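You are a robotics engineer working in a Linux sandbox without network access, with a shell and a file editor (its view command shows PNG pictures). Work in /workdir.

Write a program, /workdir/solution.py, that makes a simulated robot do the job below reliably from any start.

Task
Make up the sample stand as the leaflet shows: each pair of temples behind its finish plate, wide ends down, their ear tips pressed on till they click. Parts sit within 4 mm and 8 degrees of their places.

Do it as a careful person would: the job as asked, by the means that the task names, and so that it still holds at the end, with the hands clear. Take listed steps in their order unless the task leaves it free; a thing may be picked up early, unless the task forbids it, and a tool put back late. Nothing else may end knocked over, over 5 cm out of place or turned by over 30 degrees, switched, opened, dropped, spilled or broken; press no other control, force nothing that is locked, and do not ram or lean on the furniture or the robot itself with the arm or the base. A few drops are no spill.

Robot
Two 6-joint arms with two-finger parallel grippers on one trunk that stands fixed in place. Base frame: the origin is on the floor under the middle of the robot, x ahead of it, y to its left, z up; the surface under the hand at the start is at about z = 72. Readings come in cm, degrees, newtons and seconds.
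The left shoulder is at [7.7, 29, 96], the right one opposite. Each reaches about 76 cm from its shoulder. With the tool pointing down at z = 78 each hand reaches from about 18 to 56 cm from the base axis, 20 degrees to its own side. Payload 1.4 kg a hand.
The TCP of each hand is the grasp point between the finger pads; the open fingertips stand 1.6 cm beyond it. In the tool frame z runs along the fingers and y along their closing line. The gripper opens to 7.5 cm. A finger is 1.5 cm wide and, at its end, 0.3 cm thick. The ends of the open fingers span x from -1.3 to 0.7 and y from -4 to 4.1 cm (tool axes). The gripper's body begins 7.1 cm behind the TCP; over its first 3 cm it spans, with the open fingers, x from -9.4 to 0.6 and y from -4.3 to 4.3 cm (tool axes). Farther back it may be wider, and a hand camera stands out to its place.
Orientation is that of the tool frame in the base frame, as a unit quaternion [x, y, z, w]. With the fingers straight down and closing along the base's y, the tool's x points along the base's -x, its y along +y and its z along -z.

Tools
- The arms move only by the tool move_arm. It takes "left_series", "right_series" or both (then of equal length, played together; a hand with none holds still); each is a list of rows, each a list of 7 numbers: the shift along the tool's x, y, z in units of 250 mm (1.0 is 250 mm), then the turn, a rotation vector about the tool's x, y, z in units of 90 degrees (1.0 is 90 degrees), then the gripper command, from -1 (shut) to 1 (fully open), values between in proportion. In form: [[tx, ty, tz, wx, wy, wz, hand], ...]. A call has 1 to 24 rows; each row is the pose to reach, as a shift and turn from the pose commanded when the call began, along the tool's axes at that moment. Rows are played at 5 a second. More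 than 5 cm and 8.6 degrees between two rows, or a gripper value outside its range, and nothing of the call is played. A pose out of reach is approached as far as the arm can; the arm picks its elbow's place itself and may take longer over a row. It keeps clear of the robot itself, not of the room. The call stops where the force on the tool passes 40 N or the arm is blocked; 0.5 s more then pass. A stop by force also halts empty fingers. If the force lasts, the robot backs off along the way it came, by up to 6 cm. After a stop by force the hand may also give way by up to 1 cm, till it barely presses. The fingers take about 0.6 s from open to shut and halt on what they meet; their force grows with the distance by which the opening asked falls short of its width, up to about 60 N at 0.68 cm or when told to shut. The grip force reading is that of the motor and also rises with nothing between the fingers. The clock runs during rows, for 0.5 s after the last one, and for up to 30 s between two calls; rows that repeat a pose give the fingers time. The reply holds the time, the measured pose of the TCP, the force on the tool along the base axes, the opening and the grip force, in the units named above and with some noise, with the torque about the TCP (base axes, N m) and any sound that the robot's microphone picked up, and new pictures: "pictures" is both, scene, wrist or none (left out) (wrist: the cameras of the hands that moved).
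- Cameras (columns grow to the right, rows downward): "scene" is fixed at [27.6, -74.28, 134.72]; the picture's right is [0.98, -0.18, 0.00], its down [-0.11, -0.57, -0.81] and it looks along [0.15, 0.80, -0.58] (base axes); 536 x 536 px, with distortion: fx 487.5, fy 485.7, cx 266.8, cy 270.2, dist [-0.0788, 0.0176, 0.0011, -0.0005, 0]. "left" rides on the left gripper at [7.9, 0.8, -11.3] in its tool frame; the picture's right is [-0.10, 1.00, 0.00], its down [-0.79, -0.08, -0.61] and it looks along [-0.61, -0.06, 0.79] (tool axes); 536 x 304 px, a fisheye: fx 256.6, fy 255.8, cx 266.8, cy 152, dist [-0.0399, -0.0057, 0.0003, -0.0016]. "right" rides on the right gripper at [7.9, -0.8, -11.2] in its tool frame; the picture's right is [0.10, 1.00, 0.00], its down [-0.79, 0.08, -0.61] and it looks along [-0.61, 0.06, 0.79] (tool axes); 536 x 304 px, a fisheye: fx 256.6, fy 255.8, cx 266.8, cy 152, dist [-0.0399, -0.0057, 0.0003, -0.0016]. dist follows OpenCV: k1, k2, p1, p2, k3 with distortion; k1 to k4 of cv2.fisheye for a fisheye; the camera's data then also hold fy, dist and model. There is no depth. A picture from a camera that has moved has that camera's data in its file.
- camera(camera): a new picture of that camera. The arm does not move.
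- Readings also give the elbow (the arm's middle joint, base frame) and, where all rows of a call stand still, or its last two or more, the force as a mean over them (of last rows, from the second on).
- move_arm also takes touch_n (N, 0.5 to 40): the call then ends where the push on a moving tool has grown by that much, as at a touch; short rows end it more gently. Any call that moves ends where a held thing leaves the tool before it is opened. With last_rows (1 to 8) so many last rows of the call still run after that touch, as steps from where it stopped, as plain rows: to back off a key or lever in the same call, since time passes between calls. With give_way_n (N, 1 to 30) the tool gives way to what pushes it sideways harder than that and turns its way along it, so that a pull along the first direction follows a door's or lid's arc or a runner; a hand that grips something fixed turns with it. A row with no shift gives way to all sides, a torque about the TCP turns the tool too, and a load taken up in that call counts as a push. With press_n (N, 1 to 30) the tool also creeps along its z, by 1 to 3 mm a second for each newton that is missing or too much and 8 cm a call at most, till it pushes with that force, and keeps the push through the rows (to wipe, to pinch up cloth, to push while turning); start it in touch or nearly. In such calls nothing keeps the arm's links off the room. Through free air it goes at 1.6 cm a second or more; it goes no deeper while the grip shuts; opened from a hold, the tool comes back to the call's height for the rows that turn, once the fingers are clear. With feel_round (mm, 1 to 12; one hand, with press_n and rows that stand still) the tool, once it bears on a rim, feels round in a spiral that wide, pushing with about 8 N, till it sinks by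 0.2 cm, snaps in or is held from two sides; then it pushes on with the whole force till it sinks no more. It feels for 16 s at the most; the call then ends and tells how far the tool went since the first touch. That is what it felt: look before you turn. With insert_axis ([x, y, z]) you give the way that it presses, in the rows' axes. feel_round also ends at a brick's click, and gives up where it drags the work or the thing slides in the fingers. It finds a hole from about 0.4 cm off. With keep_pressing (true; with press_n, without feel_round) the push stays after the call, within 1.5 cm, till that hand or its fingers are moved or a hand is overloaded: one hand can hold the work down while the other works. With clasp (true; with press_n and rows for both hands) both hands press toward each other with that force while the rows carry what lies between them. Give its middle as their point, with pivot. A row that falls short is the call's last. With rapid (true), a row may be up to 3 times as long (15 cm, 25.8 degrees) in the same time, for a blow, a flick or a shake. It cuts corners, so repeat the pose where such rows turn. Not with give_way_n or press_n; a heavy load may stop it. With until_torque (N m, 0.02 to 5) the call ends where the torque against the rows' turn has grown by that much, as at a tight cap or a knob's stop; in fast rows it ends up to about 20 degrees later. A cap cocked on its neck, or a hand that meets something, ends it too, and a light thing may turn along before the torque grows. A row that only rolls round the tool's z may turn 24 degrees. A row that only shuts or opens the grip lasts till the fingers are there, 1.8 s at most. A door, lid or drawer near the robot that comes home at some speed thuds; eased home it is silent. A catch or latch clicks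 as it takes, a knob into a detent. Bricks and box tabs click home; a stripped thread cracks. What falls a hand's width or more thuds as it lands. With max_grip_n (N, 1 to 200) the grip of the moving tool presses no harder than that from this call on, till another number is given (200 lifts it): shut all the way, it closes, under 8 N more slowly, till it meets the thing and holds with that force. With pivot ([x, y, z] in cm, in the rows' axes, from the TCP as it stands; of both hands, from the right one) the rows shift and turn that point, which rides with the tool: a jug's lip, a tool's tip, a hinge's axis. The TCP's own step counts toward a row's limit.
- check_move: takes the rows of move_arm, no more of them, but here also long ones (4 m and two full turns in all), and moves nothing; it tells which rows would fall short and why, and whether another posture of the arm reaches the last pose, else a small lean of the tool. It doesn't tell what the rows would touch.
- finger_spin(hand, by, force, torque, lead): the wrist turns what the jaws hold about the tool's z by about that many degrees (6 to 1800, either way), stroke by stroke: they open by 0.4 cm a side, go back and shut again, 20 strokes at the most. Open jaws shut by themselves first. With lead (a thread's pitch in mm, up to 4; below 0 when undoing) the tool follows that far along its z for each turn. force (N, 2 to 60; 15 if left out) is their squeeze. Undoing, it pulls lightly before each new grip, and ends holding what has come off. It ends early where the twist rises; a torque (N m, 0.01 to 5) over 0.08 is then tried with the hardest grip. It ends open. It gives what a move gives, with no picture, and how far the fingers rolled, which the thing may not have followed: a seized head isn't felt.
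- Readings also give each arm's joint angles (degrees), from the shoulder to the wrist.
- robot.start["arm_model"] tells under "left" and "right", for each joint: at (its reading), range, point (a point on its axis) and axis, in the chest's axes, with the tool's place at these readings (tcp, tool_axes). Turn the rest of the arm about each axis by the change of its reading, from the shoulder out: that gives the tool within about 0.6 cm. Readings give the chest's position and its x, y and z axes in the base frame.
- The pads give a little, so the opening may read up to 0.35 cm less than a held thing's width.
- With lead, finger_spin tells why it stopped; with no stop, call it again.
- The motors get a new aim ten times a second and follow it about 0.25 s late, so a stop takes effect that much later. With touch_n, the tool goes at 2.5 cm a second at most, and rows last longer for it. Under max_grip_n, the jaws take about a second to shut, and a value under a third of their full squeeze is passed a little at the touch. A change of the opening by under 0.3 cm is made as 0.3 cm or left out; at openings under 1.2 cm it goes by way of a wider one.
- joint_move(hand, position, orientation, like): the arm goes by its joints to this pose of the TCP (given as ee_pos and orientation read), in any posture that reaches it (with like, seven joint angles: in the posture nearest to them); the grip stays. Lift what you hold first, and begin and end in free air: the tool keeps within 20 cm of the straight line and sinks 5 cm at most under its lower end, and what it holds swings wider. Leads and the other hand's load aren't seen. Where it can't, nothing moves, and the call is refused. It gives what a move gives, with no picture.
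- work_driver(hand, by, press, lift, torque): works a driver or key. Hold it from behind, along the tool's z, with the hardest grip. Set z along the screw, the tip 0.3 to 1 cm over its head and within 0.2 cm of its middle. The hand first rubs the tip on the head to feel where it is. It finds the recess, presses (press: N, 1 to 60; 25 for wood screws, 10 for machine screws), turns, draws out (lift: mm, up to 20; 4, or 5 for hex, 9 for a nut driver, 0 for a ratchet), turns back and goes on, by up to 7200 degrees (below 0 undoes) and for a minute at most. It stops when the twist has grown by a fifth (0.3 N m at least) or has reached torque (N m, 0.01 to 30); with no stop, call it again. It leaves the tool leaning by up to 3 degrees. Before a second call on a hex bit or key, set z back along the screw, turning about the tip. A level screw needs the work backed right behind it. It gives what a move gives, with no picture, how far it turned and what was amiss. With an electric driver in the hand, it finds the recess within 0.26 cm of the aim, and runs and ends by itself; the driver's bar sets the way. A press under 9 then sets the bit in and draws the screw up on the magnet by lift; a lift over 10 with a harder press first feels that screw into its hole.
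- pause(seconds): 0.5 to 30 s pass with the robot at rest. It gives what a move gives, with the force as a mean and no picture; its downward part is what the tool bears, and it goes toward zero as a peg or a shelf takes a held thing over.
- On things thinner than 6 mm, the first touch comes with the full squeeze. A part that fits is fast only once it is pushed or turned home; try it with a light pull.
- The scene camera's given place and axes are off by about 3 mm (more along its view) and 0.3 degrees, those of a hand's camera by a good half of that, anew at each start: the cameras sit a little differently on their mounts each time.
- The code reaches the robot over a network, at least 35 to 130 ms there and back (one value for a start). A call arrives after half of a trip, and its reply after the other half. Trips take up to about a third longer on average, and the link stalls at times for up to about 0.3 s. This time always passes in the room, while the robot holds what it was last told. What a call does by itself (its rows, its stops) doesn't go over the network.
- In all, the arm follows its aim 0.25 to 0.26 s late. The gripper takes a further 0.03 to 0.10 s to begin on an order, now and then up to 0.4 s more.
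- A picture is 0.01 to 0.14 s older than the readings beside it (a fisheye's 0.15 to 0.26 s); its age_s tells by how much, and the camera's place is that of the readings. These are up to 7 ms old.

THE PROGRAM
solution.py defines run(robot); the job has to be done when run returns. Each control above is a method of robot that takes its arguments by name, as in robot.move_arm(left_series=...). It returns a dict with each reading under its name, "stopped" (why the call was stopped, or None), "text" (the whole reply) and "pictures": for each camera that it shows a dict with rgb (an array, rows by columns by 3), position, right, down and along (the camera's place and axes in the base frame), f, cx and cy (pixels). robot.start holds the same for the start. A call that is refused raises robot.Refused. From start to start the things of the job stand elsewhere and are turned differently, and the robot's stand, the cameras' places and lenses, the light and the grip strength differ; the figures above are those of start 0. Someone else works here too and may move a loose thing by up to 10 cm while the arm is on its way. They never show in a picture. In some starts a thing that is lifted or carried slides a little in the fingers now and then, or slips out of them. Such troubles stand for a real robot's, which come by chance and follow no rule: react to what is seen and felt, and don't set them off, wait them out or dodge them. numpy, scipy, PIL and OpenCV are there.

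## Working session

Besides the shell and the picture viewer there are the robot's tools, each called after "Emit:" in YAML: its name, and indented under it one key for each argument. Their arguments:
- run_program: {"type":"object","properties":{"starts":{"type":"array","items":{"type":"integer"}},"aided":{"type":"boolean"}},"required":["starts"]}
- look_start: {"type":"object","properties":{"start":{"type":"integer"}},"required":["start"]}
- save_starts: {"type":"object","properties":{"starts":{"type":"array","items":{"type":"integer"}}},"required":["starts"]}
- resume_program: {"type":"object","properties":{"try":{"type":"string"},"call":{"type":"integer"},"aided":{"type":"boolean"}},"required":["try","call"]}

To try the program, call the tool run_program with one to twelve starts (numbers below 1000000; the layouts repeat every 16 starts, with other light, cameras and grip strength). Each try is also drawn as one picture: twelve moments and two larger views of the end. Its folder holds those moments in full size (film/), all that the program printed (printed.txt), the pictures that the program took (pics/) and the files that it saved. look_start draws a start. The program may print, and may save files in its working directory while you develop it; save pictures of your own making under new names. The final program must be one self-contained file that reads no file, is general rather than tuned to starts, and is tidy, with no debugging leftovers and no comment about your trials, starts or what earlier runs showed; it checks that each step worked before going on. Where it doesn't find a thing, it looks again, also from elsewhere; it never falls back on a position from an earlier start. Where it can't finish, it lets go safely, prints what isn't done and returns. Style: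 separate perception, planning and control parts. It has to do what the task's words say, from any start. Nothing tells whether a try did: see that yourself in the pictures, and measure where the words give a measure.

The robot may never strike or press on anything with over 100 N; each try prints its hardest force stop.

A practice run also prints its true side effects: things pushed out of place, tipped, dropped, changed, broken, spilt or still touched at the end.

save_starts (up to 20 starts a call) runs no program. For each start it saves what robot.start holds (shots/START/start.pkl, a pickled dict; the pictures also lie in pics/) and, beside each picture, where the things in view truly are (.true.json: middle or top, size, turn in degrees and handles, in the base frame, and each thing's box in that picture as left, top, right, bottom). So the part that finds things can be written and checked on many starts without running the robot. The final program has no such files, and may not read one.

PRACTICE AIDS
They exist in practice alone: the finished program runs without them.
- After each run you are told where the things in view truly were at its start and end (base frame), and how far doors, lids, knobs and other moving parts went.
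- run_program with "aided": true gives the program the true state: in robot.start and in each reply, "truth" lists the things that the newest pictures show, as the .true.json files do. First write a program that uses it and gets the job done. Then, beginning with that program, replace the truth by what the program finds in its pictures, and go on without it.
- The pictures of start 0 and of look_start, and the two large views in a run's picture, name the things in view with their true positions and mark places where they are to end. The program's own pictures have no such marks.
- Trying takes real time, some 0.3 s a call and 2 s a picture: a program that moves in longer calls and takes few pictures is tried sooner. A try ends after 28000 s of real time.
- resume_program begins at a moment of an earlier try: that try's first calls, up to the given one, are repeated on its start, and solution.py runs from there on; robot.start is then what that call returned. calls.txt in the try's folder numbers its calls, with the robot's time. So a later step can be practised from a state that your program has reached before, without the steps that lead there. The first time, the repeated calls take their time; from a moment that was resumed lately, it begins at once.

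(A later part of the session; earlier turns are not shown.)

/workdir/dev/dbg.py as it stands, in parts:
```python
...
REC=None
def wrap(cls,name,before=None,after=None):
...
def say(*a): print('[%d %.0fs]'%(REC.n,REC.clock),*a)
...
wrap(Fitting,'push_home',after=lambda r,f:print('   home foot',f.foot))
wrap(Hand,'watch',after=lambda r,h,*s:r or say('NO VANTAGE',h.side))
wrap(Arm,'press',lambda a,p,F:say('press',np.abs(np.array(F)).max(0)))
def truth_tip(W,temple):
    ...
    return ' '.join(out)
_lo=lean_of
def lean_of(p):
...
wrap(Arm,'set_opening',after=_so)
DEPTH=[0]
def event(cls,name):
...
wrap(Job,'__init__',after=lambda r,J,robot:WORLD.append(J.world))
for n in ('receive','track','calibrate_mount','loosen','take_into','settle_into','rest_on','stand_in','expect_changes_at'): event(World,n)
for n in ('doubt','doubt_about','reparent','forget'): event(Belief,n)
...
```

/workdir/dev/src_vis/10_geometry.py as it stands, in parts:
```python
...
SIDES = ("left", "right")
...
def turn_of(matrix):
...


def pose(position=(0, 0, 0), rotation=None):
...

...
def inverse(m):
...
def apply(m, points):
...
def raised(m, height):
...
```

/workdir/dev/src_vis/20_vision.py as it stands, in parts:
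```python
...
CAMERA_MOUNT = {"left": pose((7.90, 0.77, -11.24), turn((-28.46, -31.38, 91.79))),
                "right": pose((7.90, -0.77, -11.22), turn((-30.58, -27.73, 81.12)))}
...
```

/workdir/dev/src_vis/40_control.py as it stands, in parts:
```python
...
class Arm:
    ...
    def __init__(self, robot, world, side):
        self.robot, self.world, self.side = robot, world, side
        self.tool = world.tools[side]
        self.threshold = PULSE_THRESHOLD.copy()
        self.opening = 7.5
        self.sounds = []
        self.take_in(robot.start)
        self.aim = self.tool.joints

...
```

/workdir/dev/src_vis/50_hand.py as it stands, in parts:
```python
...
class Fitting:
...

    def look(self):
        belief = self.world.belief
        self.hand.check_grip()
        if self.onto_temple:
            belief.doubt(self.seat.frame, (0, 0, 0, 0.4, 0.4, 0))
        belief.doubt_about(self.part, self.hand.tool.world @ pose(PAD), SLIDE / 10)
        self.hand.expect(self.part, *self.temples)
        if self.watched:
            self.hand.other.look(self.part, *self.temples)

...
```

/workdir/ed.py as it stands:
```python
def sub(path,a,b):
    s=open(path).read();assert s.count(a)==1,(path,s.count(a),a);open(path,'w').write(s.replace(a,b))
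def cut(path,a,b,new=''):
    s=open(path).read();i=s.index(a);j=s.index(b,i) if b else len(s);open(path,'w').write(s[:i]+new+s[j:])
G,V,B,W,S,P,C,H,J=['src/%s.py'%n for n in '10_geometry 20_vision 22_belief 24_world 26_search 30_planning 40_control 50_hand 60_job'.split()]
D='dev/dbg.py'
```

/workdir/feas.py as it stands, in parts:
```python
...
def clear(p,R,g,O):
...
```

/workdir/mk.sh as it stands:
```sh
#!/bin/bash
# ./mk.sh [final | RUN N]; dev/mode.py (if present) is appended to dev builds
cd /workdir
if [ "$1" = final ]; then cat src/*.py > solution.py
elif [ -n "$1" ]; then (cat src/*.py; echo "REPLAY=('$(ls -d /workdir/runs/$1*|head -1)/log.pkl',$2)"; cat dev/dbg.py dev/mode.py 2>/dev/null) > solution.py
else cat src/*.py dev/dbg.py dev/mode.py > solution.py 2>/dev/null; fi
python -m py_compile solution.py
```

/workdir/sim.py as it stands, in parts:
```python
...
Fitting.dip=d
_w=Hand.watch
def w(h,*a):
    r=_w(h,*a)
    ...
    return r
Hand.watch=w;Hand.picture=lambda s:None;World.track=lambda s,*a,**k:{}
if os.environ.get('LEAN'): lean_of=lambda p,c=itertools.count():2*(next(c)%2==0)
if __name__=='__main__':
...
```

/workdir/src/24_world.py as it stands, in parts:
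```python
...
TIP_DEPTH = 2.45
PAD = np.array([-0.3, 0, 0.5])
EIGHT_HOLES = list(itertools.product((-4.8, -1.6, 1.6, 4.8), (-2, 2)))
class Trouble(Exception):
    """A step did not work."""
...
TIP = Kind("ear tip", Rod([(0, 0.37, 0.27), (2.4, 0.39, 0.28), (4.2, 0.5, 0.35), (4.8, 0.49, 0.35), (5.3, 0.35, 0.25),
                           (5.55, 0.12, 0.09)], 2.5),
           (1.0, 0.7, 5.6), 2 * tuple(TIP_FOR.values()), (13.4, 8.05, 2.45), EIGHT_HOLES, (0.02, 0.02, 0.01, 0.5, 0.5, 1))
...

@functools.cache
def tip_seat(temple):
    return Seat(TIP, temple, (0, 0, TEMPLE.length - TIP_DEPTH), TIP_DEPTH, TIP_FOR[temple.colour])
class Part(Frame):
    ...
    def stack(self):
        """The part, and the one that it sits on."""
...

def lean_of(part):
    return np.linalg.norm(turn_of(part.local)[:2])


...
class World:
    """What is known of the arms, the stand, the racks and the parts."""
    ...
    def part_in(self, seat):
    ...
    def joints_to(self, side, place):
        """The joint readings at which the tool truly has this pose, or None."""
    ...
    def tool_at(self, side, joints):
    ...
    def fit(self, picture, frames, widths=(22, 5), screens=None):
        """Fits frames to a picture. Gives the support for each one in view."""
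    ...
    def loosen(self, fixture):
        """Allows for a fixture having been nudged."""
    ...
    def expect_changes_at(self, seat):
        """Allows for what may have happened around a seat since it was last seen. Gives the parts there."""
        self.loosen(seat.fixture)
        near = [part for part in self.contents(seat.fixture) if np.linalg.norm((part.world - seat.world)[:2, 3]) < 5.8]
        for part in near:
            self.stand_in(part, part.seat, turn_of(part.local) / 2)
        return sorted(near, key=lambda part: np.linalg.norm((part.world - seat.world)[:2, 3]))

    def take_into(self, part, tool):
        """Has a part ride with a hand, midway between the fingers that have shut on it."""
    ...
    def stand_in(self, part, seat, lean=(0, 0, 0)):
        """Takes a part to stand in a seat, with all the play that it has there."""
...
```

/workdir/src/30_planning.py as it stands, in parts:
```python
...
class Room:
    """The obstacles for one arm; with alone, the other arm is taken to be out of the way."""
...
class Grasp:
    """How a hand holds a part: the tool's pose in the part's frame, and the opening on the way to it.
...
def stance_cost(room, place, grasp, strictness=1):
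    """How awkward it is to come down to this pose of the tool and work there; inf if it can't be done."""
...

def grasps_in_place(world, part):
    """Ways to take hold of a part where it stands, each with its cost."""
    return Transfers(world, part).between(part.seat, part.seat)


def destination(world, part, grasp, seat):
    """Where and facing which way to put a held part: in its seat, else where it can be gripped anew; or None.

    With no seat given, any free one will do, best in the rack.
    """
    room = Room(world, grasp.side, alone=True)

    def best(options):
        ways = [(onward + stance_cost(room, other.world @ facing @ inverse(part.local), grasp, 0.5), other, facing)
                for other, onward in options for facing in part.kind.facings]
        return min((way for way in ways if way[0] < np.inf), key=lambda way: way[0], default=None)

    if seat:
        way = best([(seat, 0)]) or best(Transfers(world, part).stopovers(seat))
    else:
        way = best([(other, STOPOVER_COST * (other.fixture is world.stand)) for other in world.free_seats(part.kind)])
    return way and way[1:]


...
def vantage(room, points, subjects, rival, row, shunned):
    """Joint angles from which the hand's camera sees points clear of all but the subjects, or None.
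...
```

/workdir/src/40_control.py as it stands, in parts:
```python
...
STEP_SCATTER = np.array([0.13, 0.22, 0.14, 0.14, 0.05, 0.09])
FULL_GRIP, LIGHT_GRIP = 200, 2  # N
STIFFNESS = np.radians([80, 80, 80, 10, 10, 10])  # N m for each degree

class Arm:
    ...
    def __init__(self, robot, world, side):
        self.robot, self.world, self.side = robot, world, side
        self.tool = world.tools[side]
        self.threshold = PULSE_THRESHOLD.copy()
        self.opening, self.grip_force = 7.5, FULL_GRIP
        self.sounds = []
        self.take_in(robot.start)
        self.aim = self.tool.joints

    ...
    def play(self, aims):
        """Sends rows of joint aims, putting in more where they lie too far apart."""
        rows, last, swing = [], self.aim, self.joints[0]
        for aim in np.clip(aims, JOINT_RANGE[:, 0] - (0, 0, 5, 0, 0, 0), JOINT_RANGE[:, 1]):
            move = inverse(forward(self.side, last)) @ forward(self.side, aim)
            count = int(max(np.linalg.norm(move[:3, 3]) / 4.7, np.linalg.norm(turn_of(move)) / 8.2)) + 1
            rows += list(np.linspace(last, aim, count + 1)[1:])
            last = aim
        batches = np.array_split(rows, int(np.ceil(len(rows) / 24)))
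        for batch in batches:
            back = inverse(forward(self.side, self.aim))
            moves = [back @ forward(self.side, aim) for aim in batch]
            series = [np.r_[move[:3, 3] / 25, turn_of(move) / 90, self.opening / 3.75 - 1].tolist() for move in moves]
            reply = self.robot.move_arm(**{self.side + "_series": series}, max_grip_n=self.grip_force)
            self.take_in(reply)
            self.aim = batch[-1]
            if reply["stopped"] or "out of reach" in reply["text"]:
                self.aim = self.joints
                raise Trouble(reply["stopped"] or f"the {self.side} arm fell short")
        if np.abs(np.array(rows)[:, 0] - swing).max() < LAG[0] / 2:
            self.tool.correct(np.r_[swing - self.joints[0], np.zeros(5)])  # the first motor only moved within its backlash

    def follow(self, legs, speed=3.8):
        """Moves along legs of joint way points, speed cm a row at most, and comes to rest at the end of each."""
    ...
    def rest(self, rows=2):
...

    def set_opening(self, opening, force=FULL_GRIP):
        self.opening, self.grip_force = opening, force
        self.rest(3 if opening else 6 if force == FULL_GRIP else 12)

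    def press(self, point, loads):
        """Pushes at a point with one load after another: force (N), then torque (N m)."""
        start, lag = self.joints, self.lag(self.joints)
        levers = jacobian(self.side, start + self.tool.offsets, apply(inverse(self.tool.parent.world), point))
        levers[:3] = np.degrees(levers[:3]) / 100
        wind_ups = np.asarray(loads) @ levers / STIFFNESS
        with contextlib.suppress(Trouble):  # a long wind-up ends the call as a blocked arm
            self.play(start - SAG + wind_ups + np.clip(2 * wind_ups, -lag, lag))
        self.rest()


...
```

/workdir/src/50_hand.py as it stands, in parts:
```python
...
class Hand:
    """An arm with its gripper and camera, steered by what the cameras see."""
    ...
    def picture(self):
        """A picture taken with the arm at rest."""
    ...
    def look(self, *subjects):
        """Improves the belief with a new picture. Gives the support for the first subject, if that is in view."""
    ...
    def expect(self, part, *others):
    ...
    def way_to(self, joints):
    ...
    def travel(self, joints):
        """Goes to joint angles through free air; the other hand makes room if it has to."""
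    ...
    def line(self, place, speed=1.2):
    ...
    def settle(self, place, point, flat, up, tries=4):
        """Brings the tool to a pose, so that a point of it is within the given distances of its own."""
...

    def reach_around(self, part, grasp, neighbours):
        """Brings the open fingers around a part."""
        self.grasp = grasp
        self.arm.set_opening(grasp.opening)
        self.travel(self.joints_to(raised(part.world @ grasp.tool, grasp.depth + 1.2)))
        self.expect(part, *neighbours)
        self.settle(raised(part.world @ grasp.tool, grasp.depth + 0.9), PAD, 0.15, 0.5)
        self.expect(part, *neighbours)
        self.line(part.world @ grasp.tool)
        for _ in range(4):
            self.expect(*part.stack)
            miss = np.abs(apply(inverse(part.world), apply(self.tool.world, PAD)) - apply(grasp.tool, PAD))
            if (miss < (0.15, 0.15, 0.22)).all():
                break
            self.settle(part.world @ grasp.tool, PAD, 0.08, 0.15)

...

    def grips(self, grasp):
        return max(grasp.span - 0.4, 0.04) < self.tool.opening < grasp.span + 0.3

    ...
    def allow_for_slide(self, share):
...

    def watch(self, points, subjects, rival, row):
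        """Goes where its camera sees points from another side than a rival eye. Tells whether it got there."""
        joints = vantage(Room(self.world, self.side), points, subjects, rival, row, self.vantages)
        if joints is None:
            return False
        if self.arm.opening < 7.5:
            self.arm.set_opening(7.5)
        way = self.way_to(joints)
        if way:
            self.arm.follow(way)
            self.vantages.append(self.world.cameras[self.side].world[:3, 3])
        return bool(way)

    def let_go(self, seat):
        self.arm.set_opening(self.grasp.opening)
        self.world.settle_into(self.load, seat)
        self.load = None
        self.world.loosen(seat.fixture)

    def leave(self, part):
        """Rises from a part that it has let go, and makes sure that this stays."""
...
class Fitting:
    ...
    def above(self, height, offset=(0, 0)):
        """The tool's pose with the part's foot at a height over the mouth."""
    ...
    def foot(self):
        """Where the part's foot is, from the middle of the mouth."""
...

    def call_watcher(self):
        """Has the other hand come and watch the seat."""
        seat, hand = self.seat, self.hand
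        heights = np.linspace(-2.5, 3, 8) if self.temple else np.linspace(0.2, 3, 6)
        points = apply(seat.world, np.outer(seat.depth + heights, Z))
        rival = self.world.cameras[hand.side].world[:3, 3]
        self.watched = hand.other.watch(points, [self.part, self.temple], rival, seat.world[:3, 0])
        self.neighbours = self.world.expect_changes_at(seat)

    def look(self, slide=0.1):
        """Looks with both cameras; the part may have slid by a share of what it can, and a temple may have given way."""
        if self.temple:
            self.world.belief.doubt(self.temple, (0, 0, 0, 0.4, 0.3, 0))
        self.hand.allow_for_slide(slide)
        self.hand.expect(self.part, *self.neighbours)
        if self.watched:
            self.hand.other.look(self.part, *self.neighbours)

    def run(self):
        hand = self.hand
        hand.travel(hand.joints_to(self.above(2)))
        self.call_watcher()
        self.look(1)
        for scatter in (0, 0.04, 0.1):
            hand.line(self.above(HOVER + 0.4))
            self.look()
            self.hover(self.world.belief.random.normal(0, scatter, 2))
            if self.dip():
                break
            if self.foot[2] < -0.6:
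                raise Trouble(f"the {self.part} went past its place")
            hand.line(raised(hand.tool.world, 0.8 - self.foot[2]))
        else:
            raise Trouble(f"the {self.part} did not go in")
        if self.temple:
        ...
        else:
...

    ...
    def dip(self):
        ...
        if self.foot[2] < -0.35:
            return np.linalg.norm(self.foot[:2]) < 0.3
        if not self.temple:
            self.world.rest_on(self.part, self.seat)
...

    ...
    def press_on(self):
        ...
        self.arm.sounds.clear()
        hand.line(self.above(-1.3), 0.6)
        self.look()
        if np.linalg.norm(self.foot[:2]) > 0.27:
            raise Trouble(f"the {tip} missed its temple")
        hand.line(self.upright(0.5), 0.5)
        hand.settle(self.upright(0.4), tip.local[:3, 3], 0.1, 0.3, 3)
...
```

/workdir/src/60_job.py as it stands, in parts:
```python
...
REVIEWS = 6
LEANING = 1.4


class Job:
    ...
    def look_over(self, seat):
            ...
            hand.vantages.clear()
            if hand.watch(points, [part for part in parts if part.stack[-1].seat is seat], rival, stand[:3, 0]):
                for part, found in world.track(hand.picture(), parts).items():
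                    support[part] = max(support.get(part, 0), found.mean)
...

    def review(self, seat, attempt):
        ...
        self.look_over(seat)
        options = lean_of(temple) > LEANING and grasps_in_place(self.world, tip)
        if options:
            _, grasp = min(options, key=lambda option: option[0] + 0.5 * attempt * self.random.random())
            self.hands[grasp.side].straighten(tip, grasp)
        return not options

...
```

View /workdir/v/a.png

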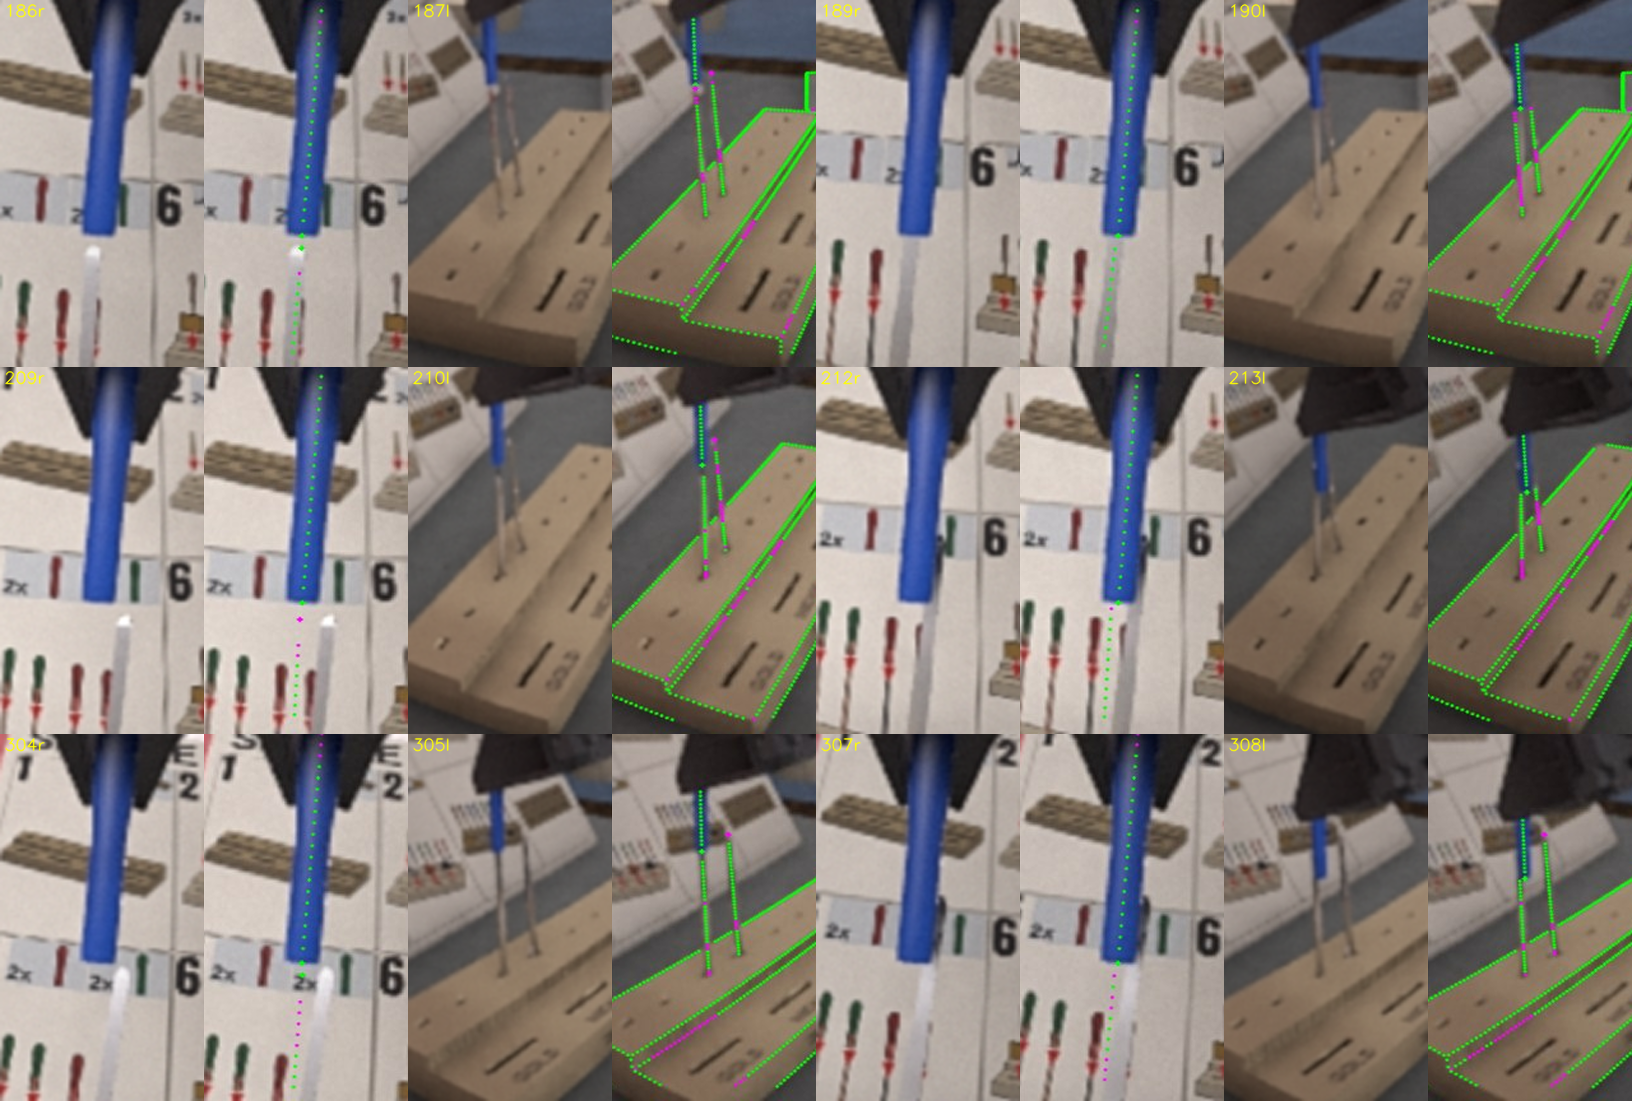

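```bash
cd /workdir && python - <<'E'
from ed import *
# ---- straightening by a push
cut(H,'    def reach_around(self','    def grips(self','''    def come_down(self, place, grasp, subjects):
        """Brings the open fingers from above to a pose, which is a function of what is seen of the subjects."""
        self.grasp = grasp
        self.arm.set_opening(grasp.opening)
        self.travel(self.joints_to(raised(place(), grasp.depth + 1.2)))
        self.expect(*subjects)
        self.settle(raised(place(), grasp.depth + 0.9), PAD, 0.15, 0.5)
        self.expect(*subjects)
        self.line(place())
        self.expect(*subjects)

    def pick(self, part, grasp):
        """Takes a part out of its seat."""
        seat = part.seat
        self.come_down(lambda: part.world @ grasp.tool, grasp, [part, *self.world.expect_changes_at(seat)])
        for _ in range(4):
            miss = np.abs(apply(inverse(part.world), apply(self.tool.world, PAD)) - apply(grasp.tool, PAD))
            if (miss < (0.15, 0.15, 0.22)).all():
                break
            self.settle(part.world @ grasp.tool, PAD, 0.08, 0.15)
            self.expect(part)
        self.arm.set_opening(0)
        if not self.grips(grasp):
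            self.arm.set_opening(grasp.opening)
            raise Trouble(f"the fingers missed the {part}")
        self.load = part
        self.world.take_into(part, self.tool)
        self.other.vantages.clear()
        self.line(raised(self.tool.world, seat.depth + 2.1), 1)
        self.world.loosen(seat.fixture)
        self.allow_for_slide(1)
        self.expect(part)

    def straighten(self, tip, straddle):
        """Sets a leaning temple upright: straddles its ear tip, and nudges that with the finger that it leans toward."""
        temple, side = tip.parent, lean_side(tip.parent)
        self.come_down(lambda: straddle_place(tip, side) @ straddle.tool, straddle, tip.stack)
        head = TIP.shape.points[TIP.shape.points[:, 2] > TIP.length - straddle.depth]
        for beyond in (0.04, 0.13, 0.22):
            upright = inverse(self.tool.world) @ temple.seat.world @ tip.seat.local
            touch = np.max(apply(upright, head)[:, 1] * np.sign(side * upright[1, 1]))
            for opening in np.arange(max(2 * (touch - beyond), 1.25), 3.6, 0.33)[::-1]:
                self.arm.set_opening(opening, 1)
            self.arm.set_opening(straddle.opening)
            self.world.stand_in(temple, temple.seat)
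            self.expect(*tip.stack)
            if lean_side(temple) != side:
                break
        self.leave(tip)

''')
cut(C,'FULL_GRIP, LIGHT_GRIP','STIFFNESS =')
sub(C,"        self.opening, self.grip_force = 7.5, FULL_GRIP\n","        self.opening = 7.5\n")
sub(C,', max_grip_n=self.grip_force)',')')
cut(C,'    def set_opening(','    def press','''    def set_opening(self, opening, rows=3):
        self.opening = opening
        self.rest(rows if opening else 6)

''')
cut(W,'def lean_of(part):','@functools.cache\ndef solids_at','''def lean_side(temple):
    """Toward which side of its slot a temple leans, 1 or -1; 0 if it stands on its foot."""
    lean = -turn_of(temple.local)[0]
    return np.sign(lean) * (abs(lean) > TOPPLING)


''')
sub(W,"PAD = np.array","TOPPLING = 1.3  # beyond about this lean a temple rests on its slot's rim, and creeps on\nPAD = np.array")
cut(P,'def grasps_in_place','def destination','''def straddle_place(tip, side):
    """Where the fingers' middle should be for nudging an ear tip that leans to a side."""
    return tip.parent.seat.world @ tip.seat.local @ pose(-0.65 * side * Y)


def straddles_for(world, tip):
    """Ways to have one finger before and one behind a leaning ear tip, each with its cost."""
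    rooms = {side: Room(world, side, tip.stack, alone=True) for side in SIDES}
    place, options = straddle_place(tip, lean_side(tip.parent)), []
    for side, yaw, skew, pitch in itertools.product(SIDES, (0, 180), (0, -12, 12, -24, 24), range(-36, 65, 6)):
        straddle = Grasp(TIP, side, yaw + skew, pitch, 1.7)
        straddle.span, straddle.opening = 1.5, 4.2
        options.append((straddle.cost + (skew / 20) ** 2 + stance_cost(rooms[side], place @ straddle.tool, straddle), straddle))
    return [option for option in options if option[0] < np.inf]


''')
sub(J,"lean_of(temple) > LEANING and grasps_in_place(self.world, tip)","lean_side(temple) and straddles_for(self.world, tip)")
sub(J,"LEANING = 1.4\n","")
sub(J,'''            _, grasp = min(options, key=lambda option: option[0] + 0.5 * attempt * self.random.random())
            self.hands[grasp.side].straighten(tip, grasp)
''','''            _, straddle = min(options, key=lambda option: option[0] + 0.5 * attempt * self.random.random())
            self.hands[straddle.side].straighten(tip, straddle)
''')
# ---- two vantages
cut(H,'    def watch(self','    def let_go','''    def vantage_on(self, points, subjects, rival, row):
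        """Joint angles from which its camera sees points from another side than a rival eye, or None."""
        return vantage(Room(self.world, self.side), points, subjects, rival, row, self.vantages)

    def watch_from(self, joints):
        """Goes to a vantage. Tells whether it got there."""
        if self.arm.opening < 7.5:
            self.arm.set_opening(7.5)
        way = joints is not None and self.way_to(joints)
        if way:
            self.arm.follow(way)
            self.vantages.append(self.world.cameras[self.side].world[:3, 3])
        return bool(way)

''')
cut(H,'    def call_watcher(self','    def look(self, slide','''    def call_watcher(self):
        """Has the other hand come and watch the seat. For a temple, and after a miss, it first looks from elsewhere."""
        seat, other, world = self.seat, self.hand.other, self.world
        heights = np.linspace(-2.5, 3, 8) if self.temple else np.linspace(0.2, 3, 6)
        points = apply(seat.world, np.outer(seat.depth + heights, Z))
        vantage_across = functools.partial(other.vantage_on, points, [self.part, self.temple], row=seat.world[:3, 0])
        self.neighbours = world.expect_changes_at(seat)
        self.hand.allow_for_slide(1)
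        joints = vantage_across(world.cameras[self.hand.side].world[:3, 3])
        if joints is not None and (self.temple or other.vantages):
            world.fit(self.hand.picture(), [self.part])
            if other.watch_from(vantage_across((world.tool_at(other.side, joints) @ CAMERA_MOUNT[other.side])[:3, 3])):
                other.look(self.part, *self.neighbours)
        self.watched = other.watch_from(joints)
        if self.watched and self.temple:
            other.look(self.part, *self.neighbours)

''')
sub(H,'''    def look(self, slide=0.1):
        """Looks with both cameras; the part may have slid by a share of what it can, and a temple may have given way."""
''','''    def look(self):
        """Looks with both cameras; the part may have slid a little, and a temple may have given way."""
''')
sub(H,"self.hand.allow_for_slide(slide)","self.hand.allow_for_slide(0.1)")
sub(H,"        self.look(1)\n","        self.look()\n")
sub(H,"            return np.linalg.norm(self.foot[:2]) < 0.3\n","            return self.temple or np.linalg.norm(self.foot[:2]) < 0.3\n")
sub(H,'''        hand.line(self.above(-1.3), 0.6)
        self.look()
        if np.linalg.norm(self.foot[:2]) > 0.27:
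            raise Trouble(f"the {tip} missed its temple")
''','''        hand.line(raised(hand.tool.world, -1.4 - self.foot[2]), 0.6)
''')
sub(J,'''            if hand.watch(points, [part for part in parts if part.stack[-1].seat is seat], rival, stand[:3, 0]):
''','''            if hand.watch_from(hand.vantage_on(points, [part for part in parts if part.stack[-1].seat is seat], rival, stand[:3, 0])):
''')
sub(W,"[:2, 3]) < 5.8]","[:2, 3]) < (11 if seat.kind is TIP else 5.8)]")
cut(D,"_lo=lean_of","DEPTH=[0]","""wrap(Job,'look_over',after=lambda r,J,s:say('LEAN',J.world.part_in(s),turn_of(J.world.part_in(s).local),truth_tip(J.world,J.world.part_in(s))))
CUR=[]
def _b(h,t,g): CUR[:]=[t];say('STRAIGHTEN',t,g)
def _a(r,h,t,g): CUR.clear();say('left',turn_of(t.parent.local),truth_tip(h.world,t.parent))
wrap(Hand,'straighten',_b,_a)
wrap(Arm,'set_opening',after=lambda r,a,o,*k:CUR and say('   jaws %.2f'%o,'w',REC.last[a.side+'_grip_width'],'lean',turn_of(CUR[0].parent.local)[:2],truth_tip(a.world,CUR[0].parent)))
""")
sub(D,"wrap(Hand,'watch',","wrap(Hand,'watch_from',")
sub(D,"for n in ('receive','track',","for n in ('receive','track','fit',")
s=open('sim.py').read().replace('_w=Hand.watch\n','_w=Hand.watch_from\n').replace('Hand.watch=w;','Hand.watch_from=w;World.fit=lambda *a:0;').replace("lean_of=lambda p,c=itertools.count():2*(next(c)%2==0)","lean_side=lambda p:1\nHand.expect=lambda *a:0\n_st=Hand.straighten\ndef st(h,t,g):\n    _st(h,t,g);OUT.append('S%s%d/%d|%d'%(g.side[0],g.yaw,g.pitch,h.arm.joints[2]))\nHand.straighten=st")
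open('sim.py','w').write(s)
E
cat off.py; ./mk.sh; (LEAN=1 python sim.py 15 > /tmp/a.log 2>&1 &) ; LEAN=1 python sim.py 0 2>&1 | tail; sleep 15; cat /tmp/a.log
```

```text
"""offline replay of the filter events of a run"""
import os;os.environ['OMP_NUM_THREADS']='1';os.environ['OPENBLAS_NUM_THREADS']='1'
import glob,sys,pickle,time
from ld import *
for _f in sorted(glob.glob('/workdir/src/*.py'))+['/workdir/dev/layouts.py']: exec(compile(open(_f).read(),_f,'exec'))
_s=open('/workdir/dev/dbg.py').read();exec(_s[_s.index('def overlay'):_s.index('REC=None')])
def replay(name,upto=10**9,on_move=None):
    """yields (n,W,pic,subjects,support,reply,T0) after each track"""
    W=World();F=W.belief.frames;pic=None;last=None;n=-1;arms={}
    class R: pass
    def dec(x):
        if x[0]=='F': return F[x[1]]
        if x[0]=='S':
            for s in W.seats:
                if s.frame is F[x[2]] and np.allclose(s.local[:2,3],x[3][:2]): return s
            return Seat(TIP,F[x[2]],x[3],x[4],x[5])
        return {'P':lambda:pic,'W':lambda:W,'B':lambda:W.belief,'L':lambda:[dec(y) for y in x[1]],'V':lambda:x[1]}[x[0]]()
    for e in rlog(name):
        if e['call']!='event':
            n+=1;last=e['r']
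            if n>upto: return
            if n==0: R.start=last;arms={h:Arm(R,W,h) for h in SIDES}
            for h in SIDES:
                if h+'_series' in e['kw'] or e['kw'].get('hand')==h:
                    arms[h].take_in(last)
                    if on_move: on_move(n,h,W,e)
            continue
        for f,k in zip(W.fixtures,e['known']): f.known=k
        a=[dec(x) for x in e['a']]
        if e['name']=='receive': pic=W.receive(a[1],last['pictures'][a[1]]);continue
        fn=getattr(globals()[e['cls']],e['name']) if e['cls'] else globals()[e['name']]
        T0=W.tools[pic.name].world if pic else None
        try: r=fn(*a,**e['k'])
        except Trouble as t: r=t
        if e['name']=='track': yield n,W,pic,(a[2] if len(a)>2 else []),r,last,T0
YAW={(53.5, 2.6): -84.98, (48.6, 8.2): -95.55, (52.0, -3.5): -102.88, (63.2, -2.8): -84.81, (48.1, 7.1): -47.25, (43.9, -3.6): -83.27, (50.3, 2.8): -81.79, (63.7, 2.1): -92.85}
def err(r,part,W):
    c=apply(part.world,[0,0,part.kind.length/2]);T=[t for t in r.get('truth',[]) if part.colour in t['name'] and part.kind.name in t['name']]
    S=[t for t in r.get('truth',[]) if t['name']=='sample stand']
    if not T or not S: return None
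    S=S[0];true=pose(np.array(S['centre'])-1.9*Z,about(2,YAW.get(tuple(S['centre'][:2]),S['yaw'])))
    return min((apply(W.stand.world@inverse(true),t['centre'])-c for t in T),key=np.linalg.norm)
0 cpu 66 sim 987 goR90/52/1:2.9 niR90/40/1:2.4 coR90/40/1:2.4 blR90/40/1:2.4 niL90/40/4:1.7|74 niL90/32/2:1.8|68 goL90/28/2:1.4|70 goL90/28/2:1.5|76 blL90/60/5:3.6|52 blL90/52/2:6.6|52 coL90/52/5:1.8|71 coL90/44/5:1.9|70 brL0/44/2:3.8|56 brR90/56/2:4.4|46 blR90/56/2:2.8|63 blR90/48/2:2.8|59 grR90/48/2:2.4|70 grR90/40/2:2.3|63 reR90/36/2:1.8|64 reR90/36/2:1.8|69 goR90/52/1:2.9|63 niR90/40/1:2.4|71 coR90/40/1:1.8|89 blR90/40/1:1.7|101 Sr168/54|60 Sr168/48|53 Sr168/54|60 Sl12/48|63 Sl12/42|61 Sl12/42|66 Sl12/36|63 Sl12/36|66
```

```bash
cd /workdir && ls && wc -l src/*.py && cat dev/mode.py && tail -30 /tmp/a.log
```

```text
__pycache__
an3.py
cam0.py
cl.py
dev
dq.pkl
ed.py
fake.py
feas.py
fin.py
fit1.py
fit2.py
kin0.py
lay.py
ld.py
lib.py
mk.sh
mont.py
off.py
off_vis.py
ov.py
pics
runs
sh.sh
shots
sim.py
solution.py
src
start0
t1.py
t10.py
t11.py
t12.py
t13.py
t14.py
t15.py
t16.py
t17.py
t18.py
t19.py
t2.py
t20.py
t21.py
t22.py
t23.py
t24.py
t25.py
t26.py
t27.py
t28.py
t29.py
t3.py
t30.py
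t31.py
t32.py
t33.py
t34.py
t35.py
t36.py
t37.py
t37v.py
t38.py
t39.py
t4.py
t40.py
t41.py
t42.py
t43.py
t44.py
t5.py
t6.py
t7.py
t8.py
t9.py
tr.py
trk0.py
v
   154 src/10_geometry.py
   288 src/20_vision.py
   167 src/22_belief.py
   298 src/24_world.py
   195 src/26_search.py
   333 src/30_planning.py
   163 src/40_control.py
   325 src/50_hand.py
   215 src/60_job.py
  2138 total
ATTEMPTS=6
wrap(Hand,'check_grip',lambda h:h.grips(h.grasp) or say('DROP',h.load,h.tool.opening,[t for t in REC.last.get('truth',[]) if t['tilt']>10]))
wrap(Fitting,'hover',after=lambda r,f,o:print('   q',f.arm.joints.round()))
_sf=Job.seats_for
def seats_for(J,kind,fin): return _sf(J,kind,[f for f in fin if f in ONLY])
Job.seats_for=seats_for
ONLY=('nickel',);NPL=0;STEPS=STEPS[:4];Job.face_stand=lambda J,a:None;REVIEWS=4
15 cpu 92 sim 1018 goR90/52/1:9.0 niR90/52/1:5.4 coR90/52/1:2.8 blR90/40/1:2.5 niL90/56/5:2.7|62 niL90/48/2:5.6|51 goL90/52/5:2.2|69 goL90/44/2:4.5|55 blL90/72/5:9.6|34 blL90/24/4:10.3|96 blL90/68/5:5.1|45 coL90/64/5:3.7|54 coL90/60/5:3.3|58 brL90/56/2:2.7|73 brR90/20/2:8.1|114 brL90/60/2:2.8|76 blL90/56/2:3.3|63 blL90/68/2:7.0|75 grL90/64/2:3.0|60 grR90/56/2:3.9|50 reR90/56/2:2.6|63 reR90/56/2:2.3|70 goR90/52/1:9.0|70 goL90/52/1:2.2|92 niR90/52/1:5.4|39 coR90/48/1:2.2|64 blR90/40/1:1.8|70 Sr156/60|57 Sr156/54|40 Sr156/60|48 Sl24/60|35 Sl24/60|32
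```

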